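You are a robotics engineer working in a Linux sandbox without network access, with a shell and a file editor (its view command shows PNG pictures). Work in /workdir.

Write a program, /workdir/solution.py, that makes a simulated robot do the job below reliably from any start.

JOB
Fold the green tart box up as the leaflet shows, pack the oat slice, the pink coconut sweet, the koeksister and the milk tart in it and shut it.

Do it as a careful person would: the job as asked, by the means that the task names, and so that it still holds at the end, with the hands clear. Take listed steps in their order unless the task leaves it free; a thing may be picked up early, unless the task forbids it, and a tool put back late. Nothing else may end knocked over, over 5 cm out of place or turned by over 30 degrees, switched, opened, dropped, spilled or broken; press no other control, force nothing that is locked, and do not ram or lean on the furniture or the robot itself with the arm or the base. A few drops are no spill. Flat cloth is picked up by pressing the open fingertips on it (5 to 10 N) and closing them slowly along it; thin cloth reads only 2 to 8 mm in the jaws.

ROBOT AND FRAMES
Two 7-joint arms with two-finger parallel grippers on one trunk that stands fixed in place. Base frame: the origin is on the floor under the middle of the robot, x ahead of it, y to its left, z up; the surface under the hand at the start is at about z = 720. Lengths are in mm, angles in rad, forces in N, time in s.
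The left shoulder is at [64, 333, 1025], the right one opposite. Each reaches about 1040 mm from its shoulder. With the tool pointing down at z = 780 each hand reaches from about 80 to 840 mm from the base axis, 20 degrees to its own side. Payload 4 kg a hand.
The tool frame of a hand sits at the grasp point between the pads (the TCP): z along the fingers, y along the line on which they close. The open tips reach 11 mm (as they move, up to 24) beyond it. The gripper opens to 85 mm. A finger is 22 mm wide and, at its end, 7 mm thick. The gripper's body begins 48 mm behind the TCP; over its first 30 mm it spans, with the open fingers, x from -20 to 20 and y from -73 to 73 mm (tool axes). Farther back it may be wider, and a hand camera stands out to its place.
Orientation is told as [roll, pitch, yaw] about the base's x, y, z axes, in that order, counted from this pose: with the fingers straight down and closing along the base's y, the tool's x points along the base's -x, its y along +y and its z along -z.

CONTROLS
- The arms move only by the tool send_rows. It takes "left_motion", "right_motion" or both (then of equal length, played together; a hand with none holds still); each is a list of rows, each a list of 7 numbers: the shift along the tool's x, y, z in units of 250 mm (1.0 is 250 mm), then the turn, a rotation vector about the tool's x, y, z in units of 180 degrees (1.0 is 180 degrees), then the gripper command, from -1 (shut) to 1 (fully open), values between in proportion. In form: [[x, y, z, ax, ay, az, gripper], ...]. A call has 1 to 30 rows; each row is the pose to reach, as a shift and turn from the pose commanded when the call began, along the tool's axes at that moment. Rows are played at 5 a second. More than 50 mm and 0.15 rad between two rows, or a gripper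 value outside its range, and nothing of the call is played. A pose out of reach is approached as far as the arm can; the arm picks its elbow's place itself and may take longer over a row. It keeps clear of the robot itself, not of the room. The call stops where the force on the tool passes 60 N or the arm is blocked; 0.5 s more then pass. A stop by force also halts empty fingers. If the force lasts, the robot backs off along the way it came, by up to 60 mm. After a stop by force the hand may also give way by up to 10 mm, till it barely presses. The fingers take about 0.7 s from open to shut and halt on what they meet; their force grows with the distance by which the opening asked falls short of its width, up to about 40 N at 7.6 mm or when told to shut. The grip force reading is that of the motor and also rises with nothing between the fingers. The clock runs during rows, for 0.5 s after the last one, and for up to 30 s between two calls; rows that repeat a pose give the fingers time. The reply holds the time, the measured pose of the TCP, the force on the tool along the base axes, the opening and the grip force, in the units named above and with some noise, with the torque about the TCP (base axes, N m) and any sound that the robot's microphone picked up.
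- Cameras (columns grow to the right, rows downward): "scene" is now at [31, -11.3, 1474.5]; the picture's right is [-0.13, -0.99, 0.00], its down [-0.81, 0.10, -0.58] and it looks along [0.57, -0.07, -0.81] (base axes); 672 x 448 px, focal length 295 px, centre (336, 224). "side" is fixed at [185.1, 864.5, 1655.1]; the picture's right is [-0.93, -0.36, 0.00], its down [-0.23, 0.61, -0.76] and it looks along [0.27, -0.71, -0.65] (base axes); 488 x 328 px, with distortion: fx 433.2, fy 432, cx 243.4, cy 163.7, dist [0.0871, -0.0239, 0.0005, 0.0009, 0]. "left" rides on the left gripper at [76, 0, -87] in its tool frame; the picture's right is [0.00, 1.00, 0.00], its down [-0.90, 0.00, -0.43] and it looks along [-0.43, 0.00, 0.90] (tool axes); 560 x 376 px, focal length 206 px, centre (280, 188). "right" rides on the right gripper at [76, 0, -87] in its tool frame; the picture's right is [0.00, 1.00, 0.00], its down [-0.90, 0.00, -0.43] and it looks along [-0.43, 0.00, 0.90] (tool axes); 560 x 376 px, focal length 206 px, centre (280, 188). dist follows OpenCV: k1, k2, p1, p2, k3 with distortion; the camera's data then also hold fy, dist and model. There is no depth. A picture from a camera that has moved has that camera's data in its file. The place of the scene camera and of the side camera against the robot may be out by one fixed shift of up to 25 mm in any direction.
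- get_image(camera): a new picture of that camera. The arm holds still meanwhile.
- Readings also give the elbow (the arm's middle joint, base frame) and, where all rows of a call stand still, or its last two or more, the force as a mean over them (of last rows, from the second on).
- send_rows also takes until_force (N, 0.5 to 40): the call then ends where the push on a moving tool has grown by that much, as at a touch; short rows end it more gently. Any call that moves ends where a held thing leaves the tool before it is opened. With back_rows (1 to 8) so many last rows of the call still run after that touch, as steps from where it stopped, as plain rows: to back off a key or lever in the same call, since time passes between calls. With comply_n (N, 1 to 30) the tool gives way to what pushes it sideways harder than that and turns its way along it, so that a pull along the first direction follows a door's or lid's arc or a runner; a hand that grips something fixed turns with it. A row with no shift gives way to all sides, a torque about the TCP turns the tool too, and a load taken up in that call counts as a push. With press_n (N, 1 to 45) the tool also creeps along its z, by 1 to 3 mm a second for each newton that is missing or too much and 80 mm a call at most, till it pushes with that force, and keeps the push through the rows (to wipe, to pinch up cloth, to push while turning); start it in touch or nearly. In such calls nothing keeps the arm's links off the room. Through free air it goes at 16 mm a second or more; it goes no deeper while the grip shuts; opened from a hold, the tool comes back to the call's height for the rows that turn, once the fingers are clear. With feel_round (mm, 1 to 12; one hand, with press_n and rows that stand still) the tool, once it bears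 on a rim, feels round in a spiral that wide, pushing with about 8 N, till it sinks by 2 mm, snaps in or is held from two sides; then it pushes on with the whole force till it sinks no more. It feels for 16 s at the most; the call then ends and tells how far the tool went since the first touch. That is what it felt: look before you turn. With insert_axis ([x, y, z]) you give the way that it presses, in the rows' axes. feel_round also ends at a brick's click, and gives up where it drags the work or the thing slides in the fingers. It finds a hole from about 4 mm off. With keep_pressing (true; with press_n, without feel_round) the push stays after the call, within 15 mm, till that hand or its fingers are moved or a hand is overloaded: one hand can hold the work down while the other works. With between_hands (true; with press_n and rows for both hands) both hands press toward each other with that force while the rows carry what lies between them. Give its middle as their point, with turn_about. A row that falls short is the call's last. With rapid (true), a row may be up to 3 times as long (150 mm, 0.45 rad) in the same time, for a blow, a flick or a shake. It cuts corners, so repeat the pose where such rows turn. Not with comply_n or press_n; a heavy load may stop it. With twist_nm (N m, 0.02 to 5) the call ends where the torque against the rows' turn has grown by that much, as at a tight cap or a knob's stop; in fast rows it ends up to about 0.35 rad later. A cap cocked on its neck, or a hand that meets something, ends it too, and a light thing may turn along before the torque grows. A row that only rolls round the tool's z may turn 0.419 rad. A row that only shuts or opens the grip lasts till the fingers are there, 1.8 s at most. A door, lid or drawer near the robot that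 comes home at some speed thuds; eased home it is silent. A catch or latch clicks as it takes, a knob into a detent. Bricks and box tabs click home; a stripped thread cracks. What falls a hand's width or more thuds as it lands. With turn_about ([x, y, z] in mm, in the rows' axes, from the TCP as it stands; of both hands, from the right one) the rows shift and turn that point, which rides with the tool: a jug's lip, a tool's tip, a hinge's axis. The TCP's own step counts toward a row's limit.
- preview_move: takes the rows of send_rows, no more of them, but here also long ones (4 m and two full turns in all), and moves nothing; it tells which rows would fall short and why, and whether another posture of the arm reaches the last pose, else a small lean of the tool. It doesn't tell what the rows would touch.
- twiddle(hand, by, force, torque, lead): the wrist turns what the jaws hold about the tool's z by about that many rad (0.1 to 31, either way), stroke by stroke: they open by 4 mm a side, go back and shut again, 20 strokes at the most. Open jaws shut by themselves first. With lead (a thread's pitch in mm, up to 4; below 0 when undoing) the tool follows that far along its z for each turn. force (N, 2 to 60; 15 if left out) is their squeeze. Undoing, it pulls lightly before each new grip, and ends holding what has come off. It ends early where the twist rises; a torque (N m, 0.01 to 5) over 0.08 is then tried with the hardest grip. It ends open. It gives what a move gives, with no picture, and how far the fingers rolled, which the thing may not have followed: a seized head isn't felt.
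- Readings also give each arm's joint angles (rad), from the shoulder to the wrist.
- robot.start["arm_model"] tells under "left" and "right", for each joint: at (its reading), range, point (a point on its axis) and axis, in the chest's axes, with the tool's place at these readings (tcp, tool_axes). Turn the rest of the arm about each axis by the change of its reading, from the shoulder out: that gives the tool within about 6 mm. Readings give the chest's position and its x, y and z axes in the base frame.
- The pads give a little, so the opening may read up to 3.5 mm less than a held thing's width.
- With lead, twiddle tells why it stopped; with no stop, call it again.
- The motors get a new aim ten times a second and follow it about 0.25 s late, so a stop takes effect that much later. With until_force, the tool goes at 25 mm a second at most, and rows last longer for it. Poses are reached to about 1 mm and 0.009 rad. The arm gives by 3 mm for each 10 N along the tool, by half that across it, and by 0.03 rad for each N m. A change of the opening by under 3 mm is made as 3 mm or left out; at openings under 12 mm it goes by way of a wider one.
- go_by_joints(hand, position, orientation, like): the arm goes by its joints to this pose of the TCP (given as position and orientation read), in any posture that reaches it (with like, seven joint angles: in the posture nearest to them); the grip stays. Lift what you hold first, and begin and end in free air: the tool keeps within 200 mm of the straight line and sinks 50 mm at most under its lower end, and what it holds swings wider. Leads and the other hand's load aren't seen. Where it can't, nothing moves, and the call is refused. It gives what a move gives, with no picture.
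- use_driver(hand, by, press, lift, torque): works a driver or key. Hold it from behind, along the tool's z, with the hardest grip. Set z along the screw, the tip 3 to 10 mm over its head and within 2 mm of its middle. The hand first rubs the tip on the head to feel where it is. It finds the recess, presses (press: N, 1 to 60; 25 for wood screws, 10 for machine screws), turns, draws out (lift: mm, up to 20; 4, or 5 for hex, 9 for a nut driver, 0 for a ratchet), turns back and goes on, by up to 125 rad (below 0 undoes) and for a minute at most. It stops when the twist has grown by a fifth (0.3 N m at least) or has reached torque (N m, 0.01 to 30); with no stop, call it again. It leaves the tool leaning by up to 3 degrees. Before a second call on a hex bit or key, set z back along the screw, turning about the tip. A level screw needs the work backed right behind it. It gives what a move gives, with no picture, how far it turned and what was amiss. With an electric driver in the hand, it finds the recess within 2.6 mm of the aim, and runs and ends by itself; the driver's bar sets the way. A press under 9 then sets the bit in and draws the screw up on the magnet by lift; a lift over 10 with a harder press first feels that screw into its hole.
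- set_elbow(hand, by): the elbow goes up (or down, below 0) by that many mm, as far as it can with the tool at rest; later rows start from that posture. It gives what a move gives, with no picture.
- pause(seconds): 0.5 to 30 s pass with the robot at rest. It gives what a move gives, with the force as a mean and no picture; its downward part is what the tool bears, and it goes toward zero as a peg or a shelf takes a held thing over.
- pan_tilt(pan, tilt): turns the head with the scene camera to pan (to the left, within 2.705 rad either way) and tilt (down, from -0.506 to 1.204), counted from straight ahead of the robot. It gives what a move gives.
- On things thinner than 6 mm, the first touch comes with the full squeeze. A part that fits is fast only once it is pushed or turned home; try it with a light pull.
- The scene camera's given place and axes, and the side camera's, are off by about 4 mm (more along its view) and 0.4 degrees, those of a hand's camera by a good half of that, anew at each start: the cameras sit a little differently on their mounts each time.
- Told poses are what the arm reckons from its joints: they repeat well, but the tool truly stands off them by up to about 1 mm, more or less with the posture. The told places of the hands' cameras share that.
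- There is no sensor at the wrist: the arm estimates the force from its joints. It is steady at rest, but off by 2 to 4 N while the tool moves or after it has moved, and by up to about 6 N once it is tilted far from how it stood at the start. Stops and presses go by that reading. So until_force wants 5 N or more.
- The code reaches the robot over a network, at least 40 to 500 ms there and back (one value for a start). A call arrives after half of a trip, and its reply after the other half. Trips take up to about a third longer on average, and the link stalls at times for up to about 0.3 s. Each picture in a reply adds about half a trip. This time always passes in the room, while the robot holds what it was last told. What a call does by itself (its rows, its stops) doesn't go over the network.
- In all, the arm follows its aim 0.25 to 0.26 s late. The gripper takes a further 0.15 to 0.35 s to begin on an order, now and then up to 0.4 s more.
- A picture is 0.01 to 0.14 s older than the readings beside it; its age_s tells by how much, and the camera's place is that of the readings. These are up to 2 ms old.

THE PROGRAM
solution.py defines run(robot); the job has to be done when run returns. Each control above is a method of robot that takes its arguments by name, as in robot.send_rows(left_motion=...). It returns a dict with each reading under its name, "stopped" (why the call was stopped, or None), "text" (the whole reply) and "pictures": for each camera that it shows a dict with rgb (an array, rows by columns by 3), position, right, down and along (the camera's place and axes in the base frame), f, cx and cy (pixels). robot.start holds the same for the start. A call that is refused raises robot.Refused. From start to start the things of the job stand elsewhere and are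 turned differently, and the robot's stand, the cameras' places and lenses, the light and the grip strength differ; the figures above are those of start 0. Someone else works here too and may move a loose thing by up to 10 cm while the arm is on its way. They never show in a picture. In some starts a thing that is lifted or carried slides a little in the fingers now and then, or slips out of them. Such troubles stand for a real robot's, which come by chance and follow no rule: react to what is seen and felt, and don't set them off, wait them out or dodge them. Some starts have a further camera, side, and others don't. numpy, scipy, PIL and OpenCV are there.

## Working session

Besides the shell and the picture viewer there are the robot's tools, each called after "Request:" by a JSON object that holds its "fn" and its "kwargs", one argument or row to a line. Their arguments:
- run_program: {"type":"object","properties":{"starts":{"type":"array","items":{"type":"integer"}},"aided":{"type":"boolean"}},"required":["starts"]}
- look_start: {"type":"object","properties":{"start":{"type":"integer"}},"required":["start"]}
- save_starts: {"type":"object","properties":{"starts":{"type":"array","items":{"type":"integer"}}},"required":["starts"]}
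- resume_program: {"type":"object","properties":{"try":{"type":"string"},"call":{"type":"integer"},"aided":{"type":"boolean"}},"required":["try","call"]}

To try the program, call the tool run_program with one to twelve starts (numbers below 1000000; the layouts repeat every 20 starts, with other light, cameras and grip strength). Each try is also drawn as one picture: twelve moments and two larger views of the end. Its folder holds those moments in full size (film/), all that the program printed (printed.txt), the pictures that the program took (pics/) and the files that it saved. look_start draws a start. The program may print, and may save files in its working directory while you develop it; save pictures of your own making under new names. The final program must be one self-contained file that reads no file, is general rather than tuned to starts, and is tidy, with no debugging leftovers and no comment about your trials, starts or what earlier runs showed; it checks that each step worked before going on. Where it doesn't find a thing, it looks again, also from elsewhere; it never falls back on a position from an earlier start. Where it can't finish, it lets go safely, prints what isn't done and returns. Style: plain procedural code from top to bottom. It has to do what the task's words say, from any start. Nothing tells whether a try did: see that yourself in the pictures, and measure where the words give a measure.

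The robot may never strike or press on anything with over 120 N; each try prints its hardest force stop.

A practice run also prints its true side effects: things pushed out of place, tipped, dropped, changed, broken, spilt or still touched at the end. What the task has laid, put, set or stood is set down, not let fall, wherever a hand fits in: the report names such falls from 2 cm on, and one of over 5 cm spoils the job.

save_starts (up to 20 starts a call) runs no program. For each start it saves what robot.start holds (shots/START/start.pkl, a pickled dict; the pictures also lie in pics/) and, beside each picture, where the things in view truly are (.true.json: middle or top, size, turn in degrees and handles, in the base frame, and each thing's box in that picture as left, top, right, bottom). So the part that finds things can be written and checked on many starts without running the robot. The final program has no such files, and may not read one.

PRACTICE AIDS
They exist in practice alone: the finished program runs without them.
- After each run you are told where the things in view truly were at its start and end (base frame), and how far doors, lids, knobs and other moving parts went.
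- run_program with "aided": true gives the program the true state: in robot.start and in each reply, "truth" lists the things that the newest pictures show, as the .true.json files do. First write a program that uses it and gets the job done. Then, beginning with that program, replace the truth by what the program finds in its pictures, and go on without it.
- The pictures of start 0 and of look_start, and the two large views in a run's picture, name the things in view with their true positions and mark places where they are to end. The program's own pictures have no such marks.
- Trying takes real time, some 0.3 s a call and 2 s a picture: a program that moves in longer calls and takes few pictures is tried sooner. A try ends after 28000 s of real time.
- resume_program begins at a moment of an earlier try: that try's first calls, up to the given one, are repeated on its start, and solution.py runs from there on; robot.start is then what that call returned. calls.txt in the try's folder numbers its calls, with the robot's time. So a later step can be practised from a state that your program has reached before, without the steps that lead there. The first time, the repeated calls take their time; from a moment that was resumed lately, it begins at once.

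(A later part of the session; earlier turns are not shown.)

View /workdir/v/all.png

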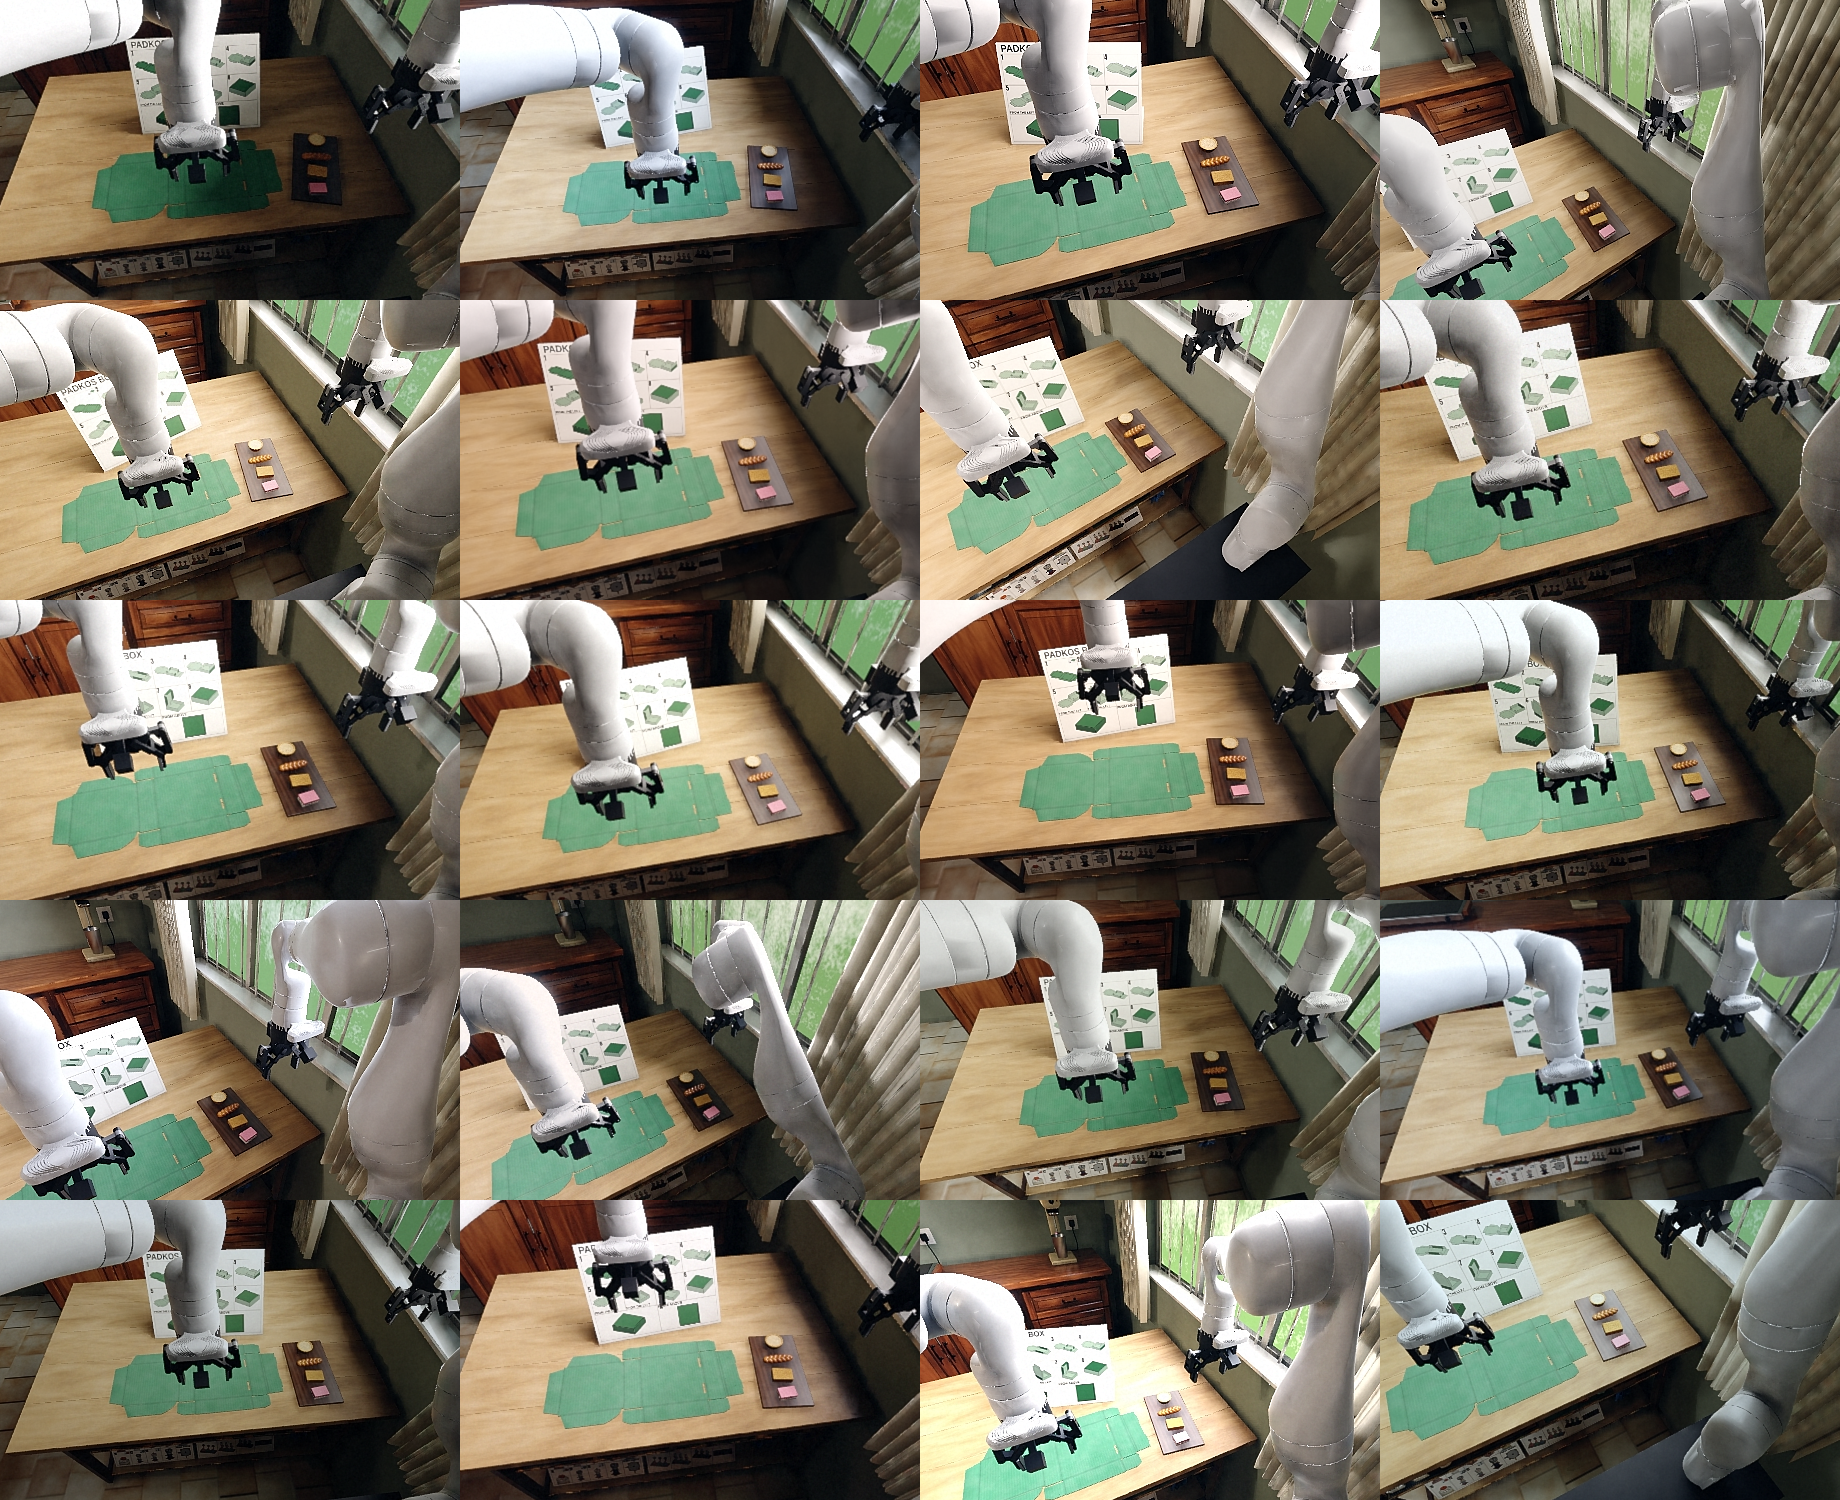

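```bash
cd /workdir; cat > lib.py <<'E'
import numpy as np, cv2
from scipy.spatial.transform import Rotation as Rot
R0 = np.diag([-1.0, 1.0, -1.0])
CMD = {}
LAST = {}
def rpy(r=0, p=0, y=0):
    return Rot.from_euler('xyz', [r, p, y], degrees=True).as_matrix() @ R0
def meas(rep, h):
    return np.array(rep[h+'_position'], float), Rot.from_euler('xyz', rep[h+'_orientation']).as_matrix() @ R0
def init(robot):
    LAST.update(robot.start)
    for h in ('left', 'right'):
        p, R = meas(robot.start, h)
        CMD[h] = [p, R, min(85.0, robot.start[h+'_gripper_width'])]
def interp(a, b, s):
    rv = Rot.from_matrix(a[1].T @ b[1]).as_rotvec()
    return [a[0] + (b[0]-a[0])*s, a[1] @ Rot.from_rotvec(rv*s).as_matrix(), a[2] + (b[2]-a[2])*s]
def nsteps(a, b, step, turn=0.14):
    ang = np.linalg.norm(Rot.from_matrix(a[1].T @ b[1]).as_rotvec())
    return max(1, int(np.ceil(max(np.linalg.norm(b[0]-a[0])/step, ang/turn))))
def row(c, q):
    return [*(c[1].T @ (q[0]-c[0])/250), *(Rot.from_matrix(c[1].T @ q[1]).as_rotvec()/np.pi), float(np.clip(q[2]/42.5-1, -1, 1))]
def play(robot, paths, **kw):
    n = max(len(p) for p in paths.values())
    for i in range(0, n, 30):
        args = {}; ends = {}
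        for h, p in paths.items():
            p = (p + [p[-1]]*n)[:n][i:i+30]
            args[h+'_motion'] = [[float(v) for v in row(CMD[h], q)] for q in p]
            ends[h] = p[-1]
        rep = robot.send_rows(**args, **kw)
        LAST.update(rep)
        for h in paths:
            CMD[h] = list(ends[h])
            if rep['stopped'] or kw.get('press_n'):
                CMD[h][0], CMD[h][1] = meas(rep, h)
        if rep['stopped']:
            print('STOP', rep['stopped'])
            break
    return rep
def full(h, q, prev=None):
    prev = prev or CMD[h]
    q = list(q) + [None]*(3-len(q))
    return [np.array(q[0], float) if q[0] is not None else prev[0], q[1] if q[1] is not None else prev[1], q[2] if q[2] is not None else prev[2]]
def move(robot, step=40, turn=0.14, **kw):
    """move(robot, left=[(p,R,g),...], right=[...]) waypoints"""
    W = {h: kw.pop(h) for h in ('left', 'right') if h in kw}
    paths = {h: [] for h in W}
    cur = {h: CMD[h] for h in W}
    for k in range(max(len(w) for w in W.values())):
        nxt = {h: full(h, W[h][k], cur[h]) if k < len(W[h]) else cur[h] for h in W}
        n = max(nsteps(cur[h], nxt[h], step, turn) for h in W)
        for h in W:
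            paths[h] += [interp(cur[h], nxt[h], (i+1)/n) for i in range(n)]
        cur = nxt
    return play(robot, paths, **kw)
def snap(robot, cam, name):
    rep = robot.get_image(camera=cam)
    pic = rep['pictures'][cam]
    cv2.imwrite(name+'.png', pic['rgb'][:, :, ::-1])
    import pickle; pickle.dump(pic, open(name+'.pkl', 'wb'))
    return rep
E
cat > body.py <<'E'
def run(robot):
    init(robot)
    r = move(robot, left=[([450, 300, 1050], rpy(), 85)], right=[([430, -350, 1050], rpy(), 85)])
    print(r['text']); print(r.keys(), r['pictures'].keys() if r.get('pictures') else None)
    robot.pan_tilt(pan=0, tilt=0.9)
    r = snap(robot, 'scene', 'scene')
    print(r.get('truth'))
    snap(robot, 'side', 'side')
    move(robot, left=[([600, 0, 950], rpy(0,0,0), 85)])
    snap(robot, 'left', 'top')
    move(robot, left=[([740, 20, 950], rpy(0,-30,0), 85)])
    snap(robot, 'left', 'leaf0')
    move(robot, left=[([780, 90, 930], rpy(0,-30,0), 85)])
    snap(robot, 'left', 'leaf1')
    move(robot, left=[([780, -50, 930], rpy(0,-30,0), 85)])
    snap(robot, 'left', 'leaf2')
E
cat lib.py body.py > solution.py; cat shots/0/pics/000_scene.true.json | head -c 10
```

```text
{"time_s":
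```

```bash
cd /workdir; python3 -c "
import pickle,numpy as np,cv2
from PIL import Image
for s in (17,10):
  d=pickle.load(open(f'shots/{s}/start.pkl','rb'))
  ims=[cv2.resize(d['pictures'][c]['rgb'],None,fx=1.7,fy=1.7,interpolation=cv2.INTER_CUBIC) for c in ('left','side')]
  W=Image.new('RGB',(1800,640))
  W.paste(Image.fromarray(ims[0]),(0,0));W.paste(Image.fromarray(ims[1]),(960,0)); W.save(f'v/a{s}.png')
"
```

```text
(no output)
```

View /workdir/v/a17.png

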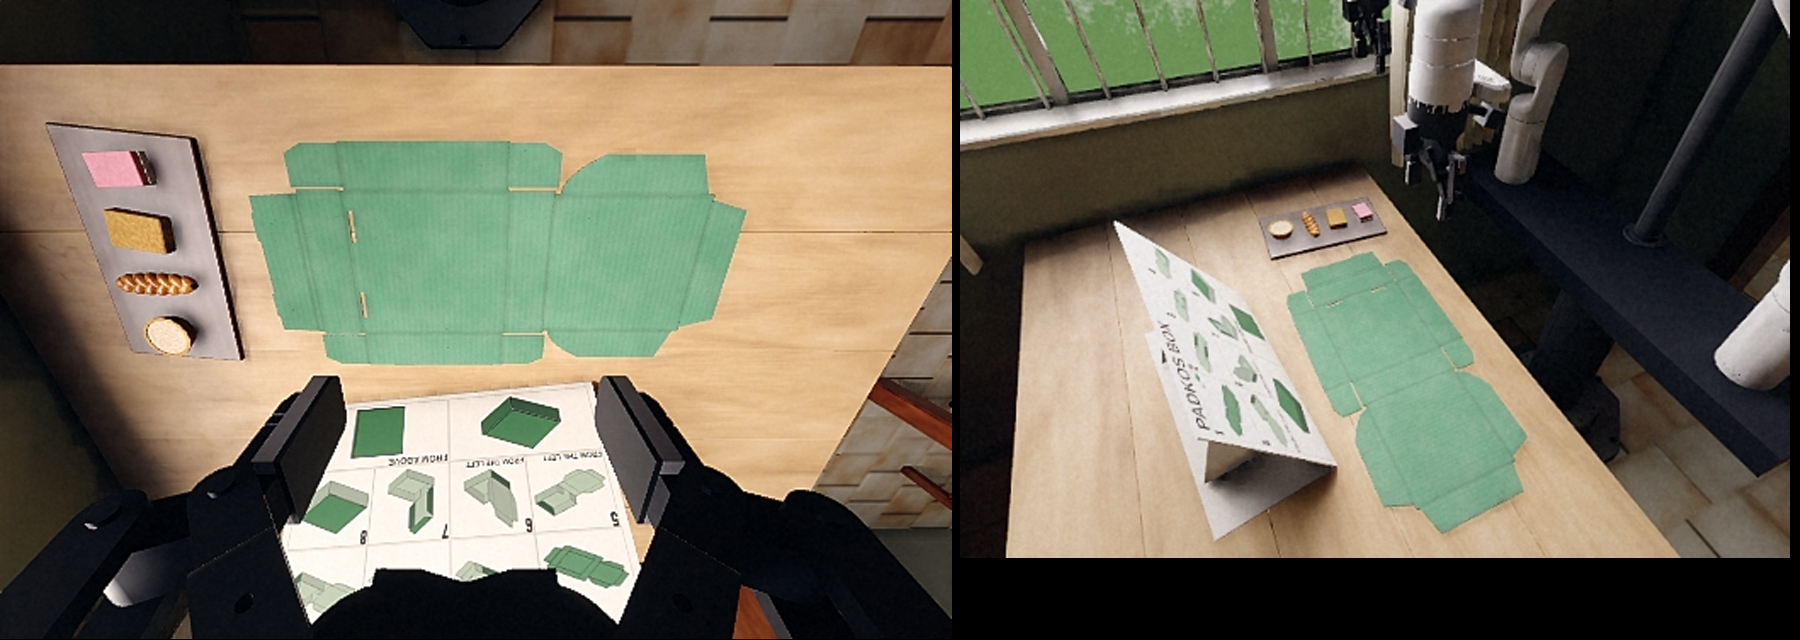

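```bash
cd /workdir; cat > body.py <<'E'
def run(robot):
    init(robot)
    r = move(robot, left=[([450, 300, 1050], rpy(), 85)], right=[([430, -350, 1050], rpy(), 85)])
    print(r['text']); print(r.keys(), r['pictures'].keys() if r.get('pictures') else None)
    robot.pan_tilt(pan=0, tilt=0.9)
    r = snap(robot, 'scene', 'scene')
    print(r.get('truth'))
    snap(robot, 'side', 'side')
    move(robot, left=[([620, 0, 950], rpy(0,10,0), 85)])
    snap(robot, 'left', 'top')
    move(robot, left=[([620, -100, 800], rpy(0,10,0), 85)])
    snap(robot, 'left', 'top1')
    move(robot, left=[([620, 50, 800], rpy(0,10,0), 85)])
    snap(robot, 'left', 'top2')
    move(robot, left=[([620, 220, 800], rpy(0,10,0), 85)])
    snap(robot, 'left', 'top3')
    move(robot, left=[([620, 0, 950], rpy(0,0,0), 85), ([760, 20, 950], rpy(0,-45,0), 85)])
    snap(robot, 'left', 'leaf0')
    move(robot, left=[([790, 90, 920], rpy(0,-45,0), 85)])
    snap(robot, 'left', 'leaf1')
    move(robot, left=[([790, -50, 920], rpy(0,-45,0), 85)])
    snap(robot, 'left', 'leaf2')
E
cat lib.py body.py > solution.py
```

```text
(no output)
```

Request:
{"fn": "run_program", "kwargs": {
  "starts": [17],
  "aided": true
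}}

```text
start 17: the program ran to its end; ended at 26 s after 18 calls; force stops 0; side effects: none; picture: runs/002_start17/film.png
truly, at the start (base frame, mm): green tart box middle [600.0, -29.0, 721.0], turned 0.0 degrees; oat slice middle [551.0, -356.0, 739.0], turned -100.0 degrees; green tart box inside top [600.0, -27.0, 723.0], turned 0.0 degrees; pink coconut sweet middle [485.0, -350.0, 740.0], turned -88.0 degrees; koeksister middle [615.0, -362.0, 740.0], turned -91.0 degrees; milk tart middle [684.0, -368.0, 740.0], turned -95.0 degrees; green tart box left side middle [483.0, -29.0, 721.0], turned to 0.0 degrees (shut 90.0, open 0.0); green tart box back wall middle [600.0, 93.0, 721.0], turned to -0.0 degrees (shut 90.0, open 0.0); green tart box left back ear middle [483.0, 93.0, 721.0], turned to 0.0 degrees (shut 90.0, open 0.0); cake board middle [587.0, -359.0, 725.0], turned -95.0 degrees; green tart box right side middle [717.0, -29.0, 721.0], turned to 0.0 degrees (shut 90.0, open 0.0); green tart box front wall middle [600.0, -151.0, 721.0], turned to -0.0 degrees (shut 90.0, open 0.0); green tart box right back ear middle [717.0, 93.0, 721.0], turned to 0.0 degrees (shut 90.0, open 0.0); green tart box left front ear middle [483.0, -151.0, 721.0], turned to -0.0 degrees (shut 90.0, open 0.0); green tart box lid middle [600.0, 210.0, 721.0], turned to 0.0 degrees (shut 90.0, open 0.0); green tart box left lid wing middle [493.0, 214.0, 721.0], turned to 0.0 degrees (shut 90.0, open 0.0)
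truly, at the end (base frame, mm): green tart box middle [600.0, -29.0, 721.0], turned 0.0 degrees; oat slice middle [551.0, -356.0, 739.0], turned -100.0 degrees; green tart box inside top [600.0, -27.0, 723.0], turned 0.0 degrees; pink coconut sweet middle [485.0, -350.0, 740.0], turned -88.0 degrees; koeksister middle [615.0, -362.0, 740.0], turned -91.0 degrees; milk tart middle [684.0, -368.0, 740.0], turned -95.0 degrees; tart box leaflet middle [889.0, -1.0, 853.0], turned -83.0 degrees; green tart box right side middle [717.0, -29.0, 721.0], turned to 0.0 degrees (shut 90.0, open 0.0); green tart box right back ear middle [717.0, 93.0, 721.0], turned to 0.0 degrees (shut 90.0, open 0.0); green tart box right front ear middle [717.0, -151.0, 721.0], turned to -0.0 degrees (shut 90.0, open 0.0); green tart box back wall middle [600.0, 93.0, 721.0], turned to -0.0 degrees (shut 90.0, open 0.0); green tart box right lid wing middle [707.0, 214.0, 721.0], turned to 0.0 degrees (shut 90.0, open 0.0); cake board middle [587.0, -359.0, 725.0], turned -95.0 degrees; green tart box front wall middle [600.0, -151.0, 721.0], turned to -0.0 degrees (shut 90.0, open 0.0); green tart box wall top middle [600.0, -180.0, 721.0], turned to -0.0 degrees (shut 90.0, open 0.0); green tart box left front ear middle [483.0, -151.0, 721.0], turned to -0.0 degrees (shut 90.0, open 0.0)
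truly, parts that move: green tart box left side turns from 90 (shut) to 0 (open) degrees: 0 at the start, 0 to 0 on the way, 0 at the end; green tart box back wall turns from 90 (shut) to 0 (open) degrees: -0 at the start, -0 to -0 on the way, -0 at the end; green tart box left back ear turns from 90 (shut) to 0 (open) degrees: 0 at the start, 0 to 0 on the way, 0 at the end; green tart box right side turns from 90 (shut) to 0 (open) degrees: 0 at the start, 0 to 0 on the way, 0 at the end; green tart box front wall turns from 90 (shut) to 0 (open) degrees: -0 at the start, -0 to -0 on the way, -0 at the end; green tart box right back ear turns from 90 (shut) to 0 (open) degrees: 0 at the start, 0 to 0 on the way, 0 at the end; green tart box left front ear turns from 90 (shut) to 0 (open) degrees: -0 at the start, -0 to -0 on the way, -0 at the end; green tart box lid turns from 90 (shut) to 0 (open) degrees: 0 at the start, 0 to 0 on the way, 0 at the end
', 'top': [600.0, -27.0, 723.0], 'size': [156.0, 156.0], 'yaw': 0.0}, {'name': 'pink coconut sweet', 'centre': [485.0, -350.0, 740.0], 'size': [50.0, 34.0, 20.0], 'yaw': -88.0, 'tilt': 0, 'foot_top_z': [730.0, 749.0]}, {'name': 'koeksister', 'centre': [615.0, -362.0, 740.0], 'size': [86.0, 29.0, 20.0], 'yaw': -91.0, 'tilt': 0, 'foot_top_z': [730.0, 750.0]}, {'name': 'milk tart', 'centre': [684.0, -368.0, 740.0], 'size': [57.0, 57.0, 20.0], 'yaw': -95.0, 'tilt': 0, 'foot_top_z': [730.0, 750.0]}, {'name': 'green tart box left lid wing', 'centre': [493.0, 214.0, 721.0], 'handles': [[478.0, 226.0, 721.0]], 'moves': 'turns', 'axis': [0.0, 1.0, 0.0], 'pivot': [513.0, 211.0, 721.0], 'now': 0.0, 'shut_open': [90.0, 0.0]}, {'name': 'cake board', 'centre': [587.0, -359.0, 725.0], 'size': [150.0, 280.0, 10.0], 'yaw': -95.0, 'tilt':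 0, 'foot_top_z': [720.0, 730.0]}, {'name': 'green tart box lid flap', 'centre': [600.0, 323.0, 721.0], 'handles': [[600.0, 337.0, 721.0]], 'moves': 'turns', 'axis': [1.0, 0.0, 0.0], 'pivot': [600.0, 302.0, 721.0], 'now': 0.0, 'shut_open': [90.0, 0.0]}, {'name': 'green tart box lid', 'centre': [600.0, 210.0, 721.0], 'moves': 'turns', 'axis': [1.0, 0.0, 0.0], 'pivot': [600.0, 119.0, 721.0], 'now': 0.0, 'shut_open': [90.0, 0.0]}, {'name': 'green tart box left front ear', 'centre': [483.0, -151.0, 721.0], 'handles': [[493.0, -174.0, 721.0]], 'moves': 'turns', 'axis': [-1.0, 0.0, 0.0], 'pivot': [482.0, -122.0, 721.0], 'now': -0.0, 'shut_open': [90.0, 0.0]}, {'name': 'green tart box left back ear', 'centre': [483.0, 93.0, 721.0], 'handles': [[493.0, 115.0, 721.0]], 'moves': 'turns', 'axis': [1.0, 0.0, 0.0], 'pivot': [482.0, 64.0, 721.0], 'now': 0.0, 'shut_open': [90.0, 0.0]}, {'name': 'green tart box inner wall', 'centre': [600.0, -208.0, 721.0], 'handles': [[600.0, -226.0, 721.0]], 'moves': 'turns', 'axis': [-1.0, 0.0, 0.0], 'pivot': [600.0, -183.0, 721.0], 'now': 0.0, 'shut_open': [90.0, 0.0]}, {'name': 'green tart box wall top', 'centre': [600.0, -180.0, 721.0], 'moves': 'turns', 'axis': [-1.0, 0.0, 0.0], 'pivot': [600.0, -176.0, 721.0], 'now': -0.0, 'shut_open': [90.0, 0.0]}, {'name': 'green tart box back wall', 'centre': [600.0, 93.0, 721.0], 'moves': 'turns', 'axis': [1.0, 0.0, 0.0], 'pivot': [600.0, 68.0, 721.0], 'now': -0.0, 'shut_open': [90.0, 0.0]}, {'name': 'green tart box front wall', 'centre': [600.0, -151.0, 721.0], 'moves': 'turns', 'axis': [-1.0, 0.0, 0.0], 'pivot': [600.0, -125.0, 721.0], 'now': -0.0, 'shut_open': [90.0, 0.0]}]
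```

```bash
cd /workdir; ls runs/002_start17 runs/002_start17/pics; cat runs/002_start17/calls.txt | cut -c1-200; head -c 2500 runs/002_start17/printed.txt
```

```text
runs/002_start17:
calls.txt
film
film.png
leaf0.pkl
leaf0.png
leaf1.pkl
leaf1.png
leaf2.pkl
leaf2.png
pics
printed.txt
scene.pkl
scene.png
side.pkl
side.png
solution.py
top.pkl
top.png
top1.pkl
top1.png
top2.pkl
top2.png
top3.pkl
top3.png

runs/002_start17/pics:
000_left.json
000_left.png
000_right.json
000_right.png
000_scene.json
000_scene.png
000_side.json
000_side.png
003_scene.json
003_scene.png
004_side.json
004_side.png
006_left.json
006_left.png
009_left.json
009_left.png
011_left.json
011_left.png
014_left.json
014_left.png
016_left.json
016_left.png
019_left.json
019_left.png
021_left.json
021_left.png
1 2.5 s send_rows
2 4.0 s pan_tilt
3 4.4 s get_image
4 4.9 s get_image
5 8.3 s send_rows
6 8.6 s get_image
7 10.7 s send_rows
8 11.0 s get_image
9 13.3 s send_rows
10 13.7 s get_image
11 15.8 s send_rows
12 16.2 s get_image
13 19.9 s send_rows
14 20.2 s get_image
15 21.8 s send_rows
16 22.2 s get_image
17 24.8 s send_rows
18 25.2 s get_image
t: 2.5
left_position: [449.6, 300.7, 1050.3]
left_orientation: [-0.002, -0.002, 0.0]
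left_contact_force: [1.1, -0.3, 1.1]
left_torque: [0.16, 0.27, -0.02]
left_gripper_width: 85.2
left_finger_force: 0.1
left_joint angles: [-0.159, 0.218, -0.288, 1.606, 0.061, 1.323, 3.005]
left_elbow: [148.0, 350.1, 1436.1]
right_position: [430.2, -349.6, 1050.1]
right_orientation: [0.0, 0.0, 0.0]
right_contact_force: [-0.4, -1.3, -0.5]
right_torque: [0.23, -0.17, -0.1]
right_gripper_width: 85.2
right_finger_force: 0.1
right_joint angles: [0.579, 0.182, 0.768, 1.689, -0.129, 1.323, -2.929]
right_elbow: [131.1, -292.0, 1437.8]
left joints allow a turn about the tool's z of: [0.0, -6.283]
right joints allow a turn about the tool's z of: [0.175, -6.109]
chest position: [0.1, -0.1, 1024.7]
chest axes: [[1.0, 0.0001, 0.0], [-0.0001, 1.0, 0.0], [0.0, 0.0, 1.0]]
head pan, tilt: [-0.143, 0.949]
dict_keys(['stopped', 'text', 't', 'left_position', 'left_orientation', 'left_contact_force', 'left_torque', 'left_gripper_width', 'left_finger_force', 'left_joint angles', 'left_elbow', 'right_position', 'right_orientation', 'right_contact_force', 'right_torque', 'right_gripper_width', 'right_finger_force', 'right_joint angles', 'right_elbow', "left joints allow a turn about the tool's z of", "right joints allow a turn about the tool's z of", 'chest position', 'chest axes', 'head pan, tilt', 'truth', 'pictures']) None
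[{'name': 'green tart box', 'centre': [600.0, -29.0, 721.0], 'size': [183.0, 193.0, 3.0], 'yaw': 0.0, 'tilt': 0, 'foot_top_z': [720.0, 723.0]}, {'name': 'oat slice', 'centre': [551.0, -356.0, 739.0], 'size': [60.0, 42.0, 18.0], 'yaw': -100.0, 'tilt': 0, 'foot_top_z': [730.0, 748.0]}, {'name': 'green tart box inside', 'top': [600.0, -27.0, 723.0], 'size': [156.0, 156.0], 'yaw': 0.0}, {'name': 'pink coconut sweet', 'centre': [485.0, -350.0, 740.0], 'size': [50.0, 34.0, 20.0], 'yaw': -88.0, 'tilt': 0, 'foot_top_z': [730.0, 749.0]}, {'name': 'koeksister', 'centre': [615.0, -362.0, 740.0], 'size': [86.0, 29.0, 20.0], 'yaw': -91.0, 'tilt': 0, 'foot_top_z': [730.0, 750.0]}, {'name': 'milk tart', 'centre': [684.0, -368.0, 740.0], 'size': [57.0, 57.0, 20.0], 'yaw': -95.0, 'tilt': 0, 'foot_top_z': [730.0, 750.0]}, {'name': 'green tart box left lid wing', 'centre': [493.0, 214.0, 721.0], 'handles': [[478.0, 226.0, 721.0]], 'moves': 'turns', 'axis': [0.0, 1.0, 0.0], 'pivot': [513.0, 211.0, 721.0], 'now': 0.0, 'shut_open': [90.0, 0.0]}, {'name': 'cake board', 'centre': [587.0, -359.0, 725
```

```bash
cd /workdir; cat > rect.py <<'E'
import numpy as np, cv2, pickle
def proj(pic,P):
    d=np.asarray(P,float)-pic['position']
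    x=d@pic['right'];y=d@pic['down'];z=d@pic['along']
    u=x/z;v=y/z
    if 'dist' in pic:
        k=pic['dist'];r2=u*u+v*v;s=1+k[0]*r2+k[1]*r2*r2+k[4]*r2**3
        u,v=u*s+2*k[2]*u*v+k[3]*(r2+2*u*u),v*s+k[2]*(r2+2*v*v)+2*k[3]*u*v
    return np.stack([pic['cx']+pic['f']*u,pic['cy']+pic.get('fy',pic['f'])*v],-1)
def rect(pic,o,eu,ev,W,H,res):
    uu,vv=np.meshgrid(np.arange(int(W/res))*res,np.arange(int(H/res))*res)
    P=np.array(o,float)+uu[...,None]*np.array(eu,float)+vv[...,None]*np.array(ev,float)
    m=(proj(pic,P)-0.5).astype(np.float32)
    return cv2.remap(pic['rgb'],m[...,0],m[...,1],cv2.INTER_CUBIC)
E
python3 -c "
from rect import *
D='runs/002_start17/'
ims=[cv2.resize(cv2.imread(D+n+'.png')[::-1,::-1],None,fx=3,fy=3,interpolation=cv2.INTER_CUBIC) for n in ('leaf0','leaf1','leaf2')]
for i in range(3): cv2.imwrite(f'v/l{i}.png',ims[i])
"
```

```text
(no output)
```

View /workdir/v/l0.png

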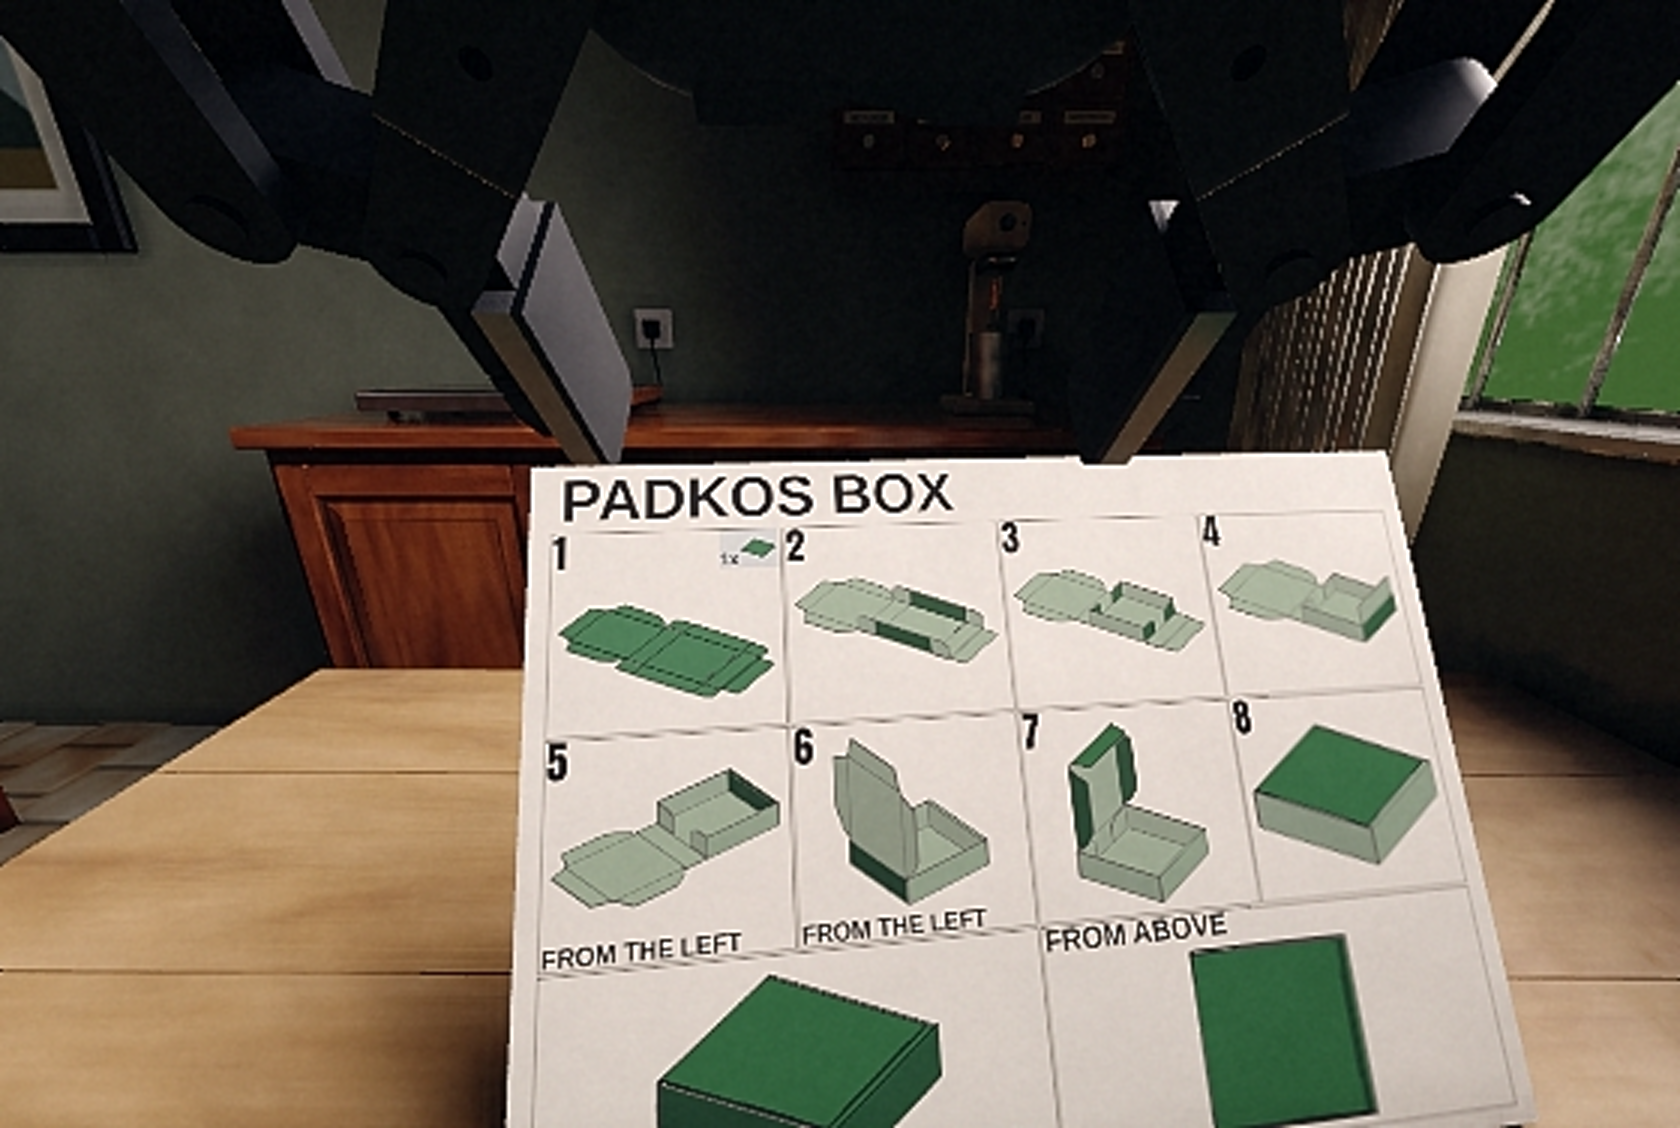

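```bash
cd /workdir; python3 -c "
from rect import *
D='runs/002_start17/'
a=cv2.imread(D+'leaf1.png')[::-1,::-1]; b=cv2.imread(D+'leaf2.png')[::-1,::-1]
a=cv2.resize(a[150:376,180:500],None,fx=3,fy=3,interpolation=cv2.INTER_CUBIC);b=cv2.resize(b[150:376,120:440],None,fx=3,fy=3,interpolation=cv2.INTER_CUBIC)
cv2.imwrite('v/l1.png',np.hstack([a,b]))
out=[]
for n,y0 in (('top1',-250),('top2',-50),('top3',160)):
  pic=pickle.load(open(D+n+'.pkl','rb'))
  im=rect(pic,(440,y0,723),(0,1,0),(1,0,0),210,320,1/3.)[:,:,::-1].copy()
  for y in range(y0,y0+210,10):
    cv2.line(im,((y-y0)*3,0),((y-y0)*3,8),(0,0,0),1)
    if y%50==0: cv2.putText(im,str(y),((y-y0)*3-10,22),0,0.4,(0,0,255),1)
  for x in range(440,760,10):
    cv2.line(im,(0,(x-440)*3),(8,(x-440)*3),(0,0,0),1)
    if x%50==0: cv2.putText(im,str(x),(10,(x-440)*3+4),0,0.4,(0,0,255),1)
  out.append(im)
cv2.imwrite('v/top.png',np.hstack(out))
"
python3 - <<'E'
import re,ast
t=open('/workdir/runs/002_start17/printed.txt').read()
l=[x for x in t.split('\n') if x.startswith("[{'name")][0]
for o in ast.literal_eval(l): print(o)
E
```

```text
{'name': 'green tart box', 'centre': [600.0, -29.0, 721.0], 'size': [183.0, 193.0, 3.0], 'yaw': 0.0, 'tilt': 0, 'foot_top_z': [720.0, 723.0]}
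{'name': 'oat slice', 'centre': [551.0, -356.0, 739.0], 'size': [60.0, 42.0, 18.0], 'yaw': -100.0, 'tilt': 0, 'foot_top_z': [730.0, 748.0]}
{'name': 'green tart box inside', 'top': [600.0, -27.0, 723.0], 'size': [156.0, 156.0], 'yaw': 0.0}
{'name': 'pink coconut sweet', 'centre': [485.0, -350.0, 740.0], 'size': [50.0, 34.0, 20.0], 'yaw': -88.0, 'tilt': 0, 'foot_top_z': [730.0, 749.0]}
{'name': 'koeksister', 'centre': [615.0, -362.0, 740.0], 'size': [86.0, 29.0, 20.0], 'yaw': -91.0, 'tilt': 0, 'foot_top_z': [730.0, 750.0]}
{'name': 'milk tart', 'centre': [684.0, -368.0, 740.0], 'size': [57.0, 57.0, 20.0], 'yaw': -95.0, 'tilt': 0, 'foot_top_z': [730.0, 750.0]}
{'name': 'green tart box left lid wing', 'centre': [493.0, 214.0, 721.0], 'handles': [[478.0, 226.0, 721.0]], 'moves': 'turns', 'axis': [0.0, 1.0, 0.0], 'pivot': [513.0, 211.0, 721.0], 'now': 0.0, 'shut_open': [90.0, 0.0]}
{'name': 'cake board', 'centre': [587.0, -359.0, 725.0], 'size': [150.0, 280.0, 10.0], 'yaw': -95.0, 'tilt': 0, 'foot_top_z': [720.0, 730.0]}
{'name': 'green tart box lid flap', 'centre': [600.0, 323.0, 721.0], 'handles': [[600.0, 337.0, 721.0]], 'moves': 'turns', 'axis': [1.0, 0.0, 0.0], 'pivot': [600.0, 302.0, 721.0], 'now': 0.0, 'shut_open': [90.0, 0.0]}
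{'name': 'green tart box lid', 'centre': [600.0, 210.0, 721.0], 'moves': 'turns', 'axis': [1.0, 0.0, 0.0], 'pivot': [600.0, 119.0, 721.0], 'now': 0.0, 'shut_open': [90.0, 0.0]}
{'name': 'green tart box left front ear', 'centre': [483.0, -151.0, 721.0], 'handles': [[493.0, -174.0, 721.0]], 'moves': 'turns', 'axis': [-1.0, 0.0, 0.0], 'pivot': [482.0, -122.0, 721.0], 'now': -0.0, 'shut_open': [90.0, 0.0]}
{'name': 'green tart box left back ear', 'centre': [483.0, 93.0, 721.0], 'handles': [[493.0, 115.0, 721.0]], 'moves': 'turns', 'axis': [1.0, 0.0, 0.0], 'pivot': [482.0, 64.0, 721.0], 'now': 0.0, 'shut_open': [90.0, 0.0]}
{'name': 'green tart box inner wall', 'centre': [600.0, -208.0, 721.0], 'handles': [[600.0, -226.0, 721.0]], 'moves': 'turns', 'axis': [-1.0, 0.0, 0.0], 'pivot': [600.0, -183.0, 721.0], 'now': 0.0, 'shut_open': [90.0, 0.0]}
{'name': 'green tart box wall top', 'centre': [600.0, -180.0, 721.0], 'moves': 'turns', 'axis': [-1.0, 0.0, 0.0], 'pivot': [600.0, -176.0, 721.0], 'now': -0.0, 'shut_open': [90.0, 0.0]}
{'name': 'green tart box back wall', 'centre': [600.0, 93.0, 721.0], 'moves': 'turns', 'axis': [1.0, 0.0, 0.0], 'pivot': [600.0, 68.0, 721.0], 'now': -0.0, 'shut_open': [90.0, 0.0]}
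{'name': 'green tart box front wall', 'centre': [600.0, -151.0, 721.0], 'moves': 'turns', 'axis': [-1.0, 0.0, 0.0], 'pivot': [600.0, -125.0, 721.0], 'now': -0.0, 'shut_open': [90.0, 0.0]}
```

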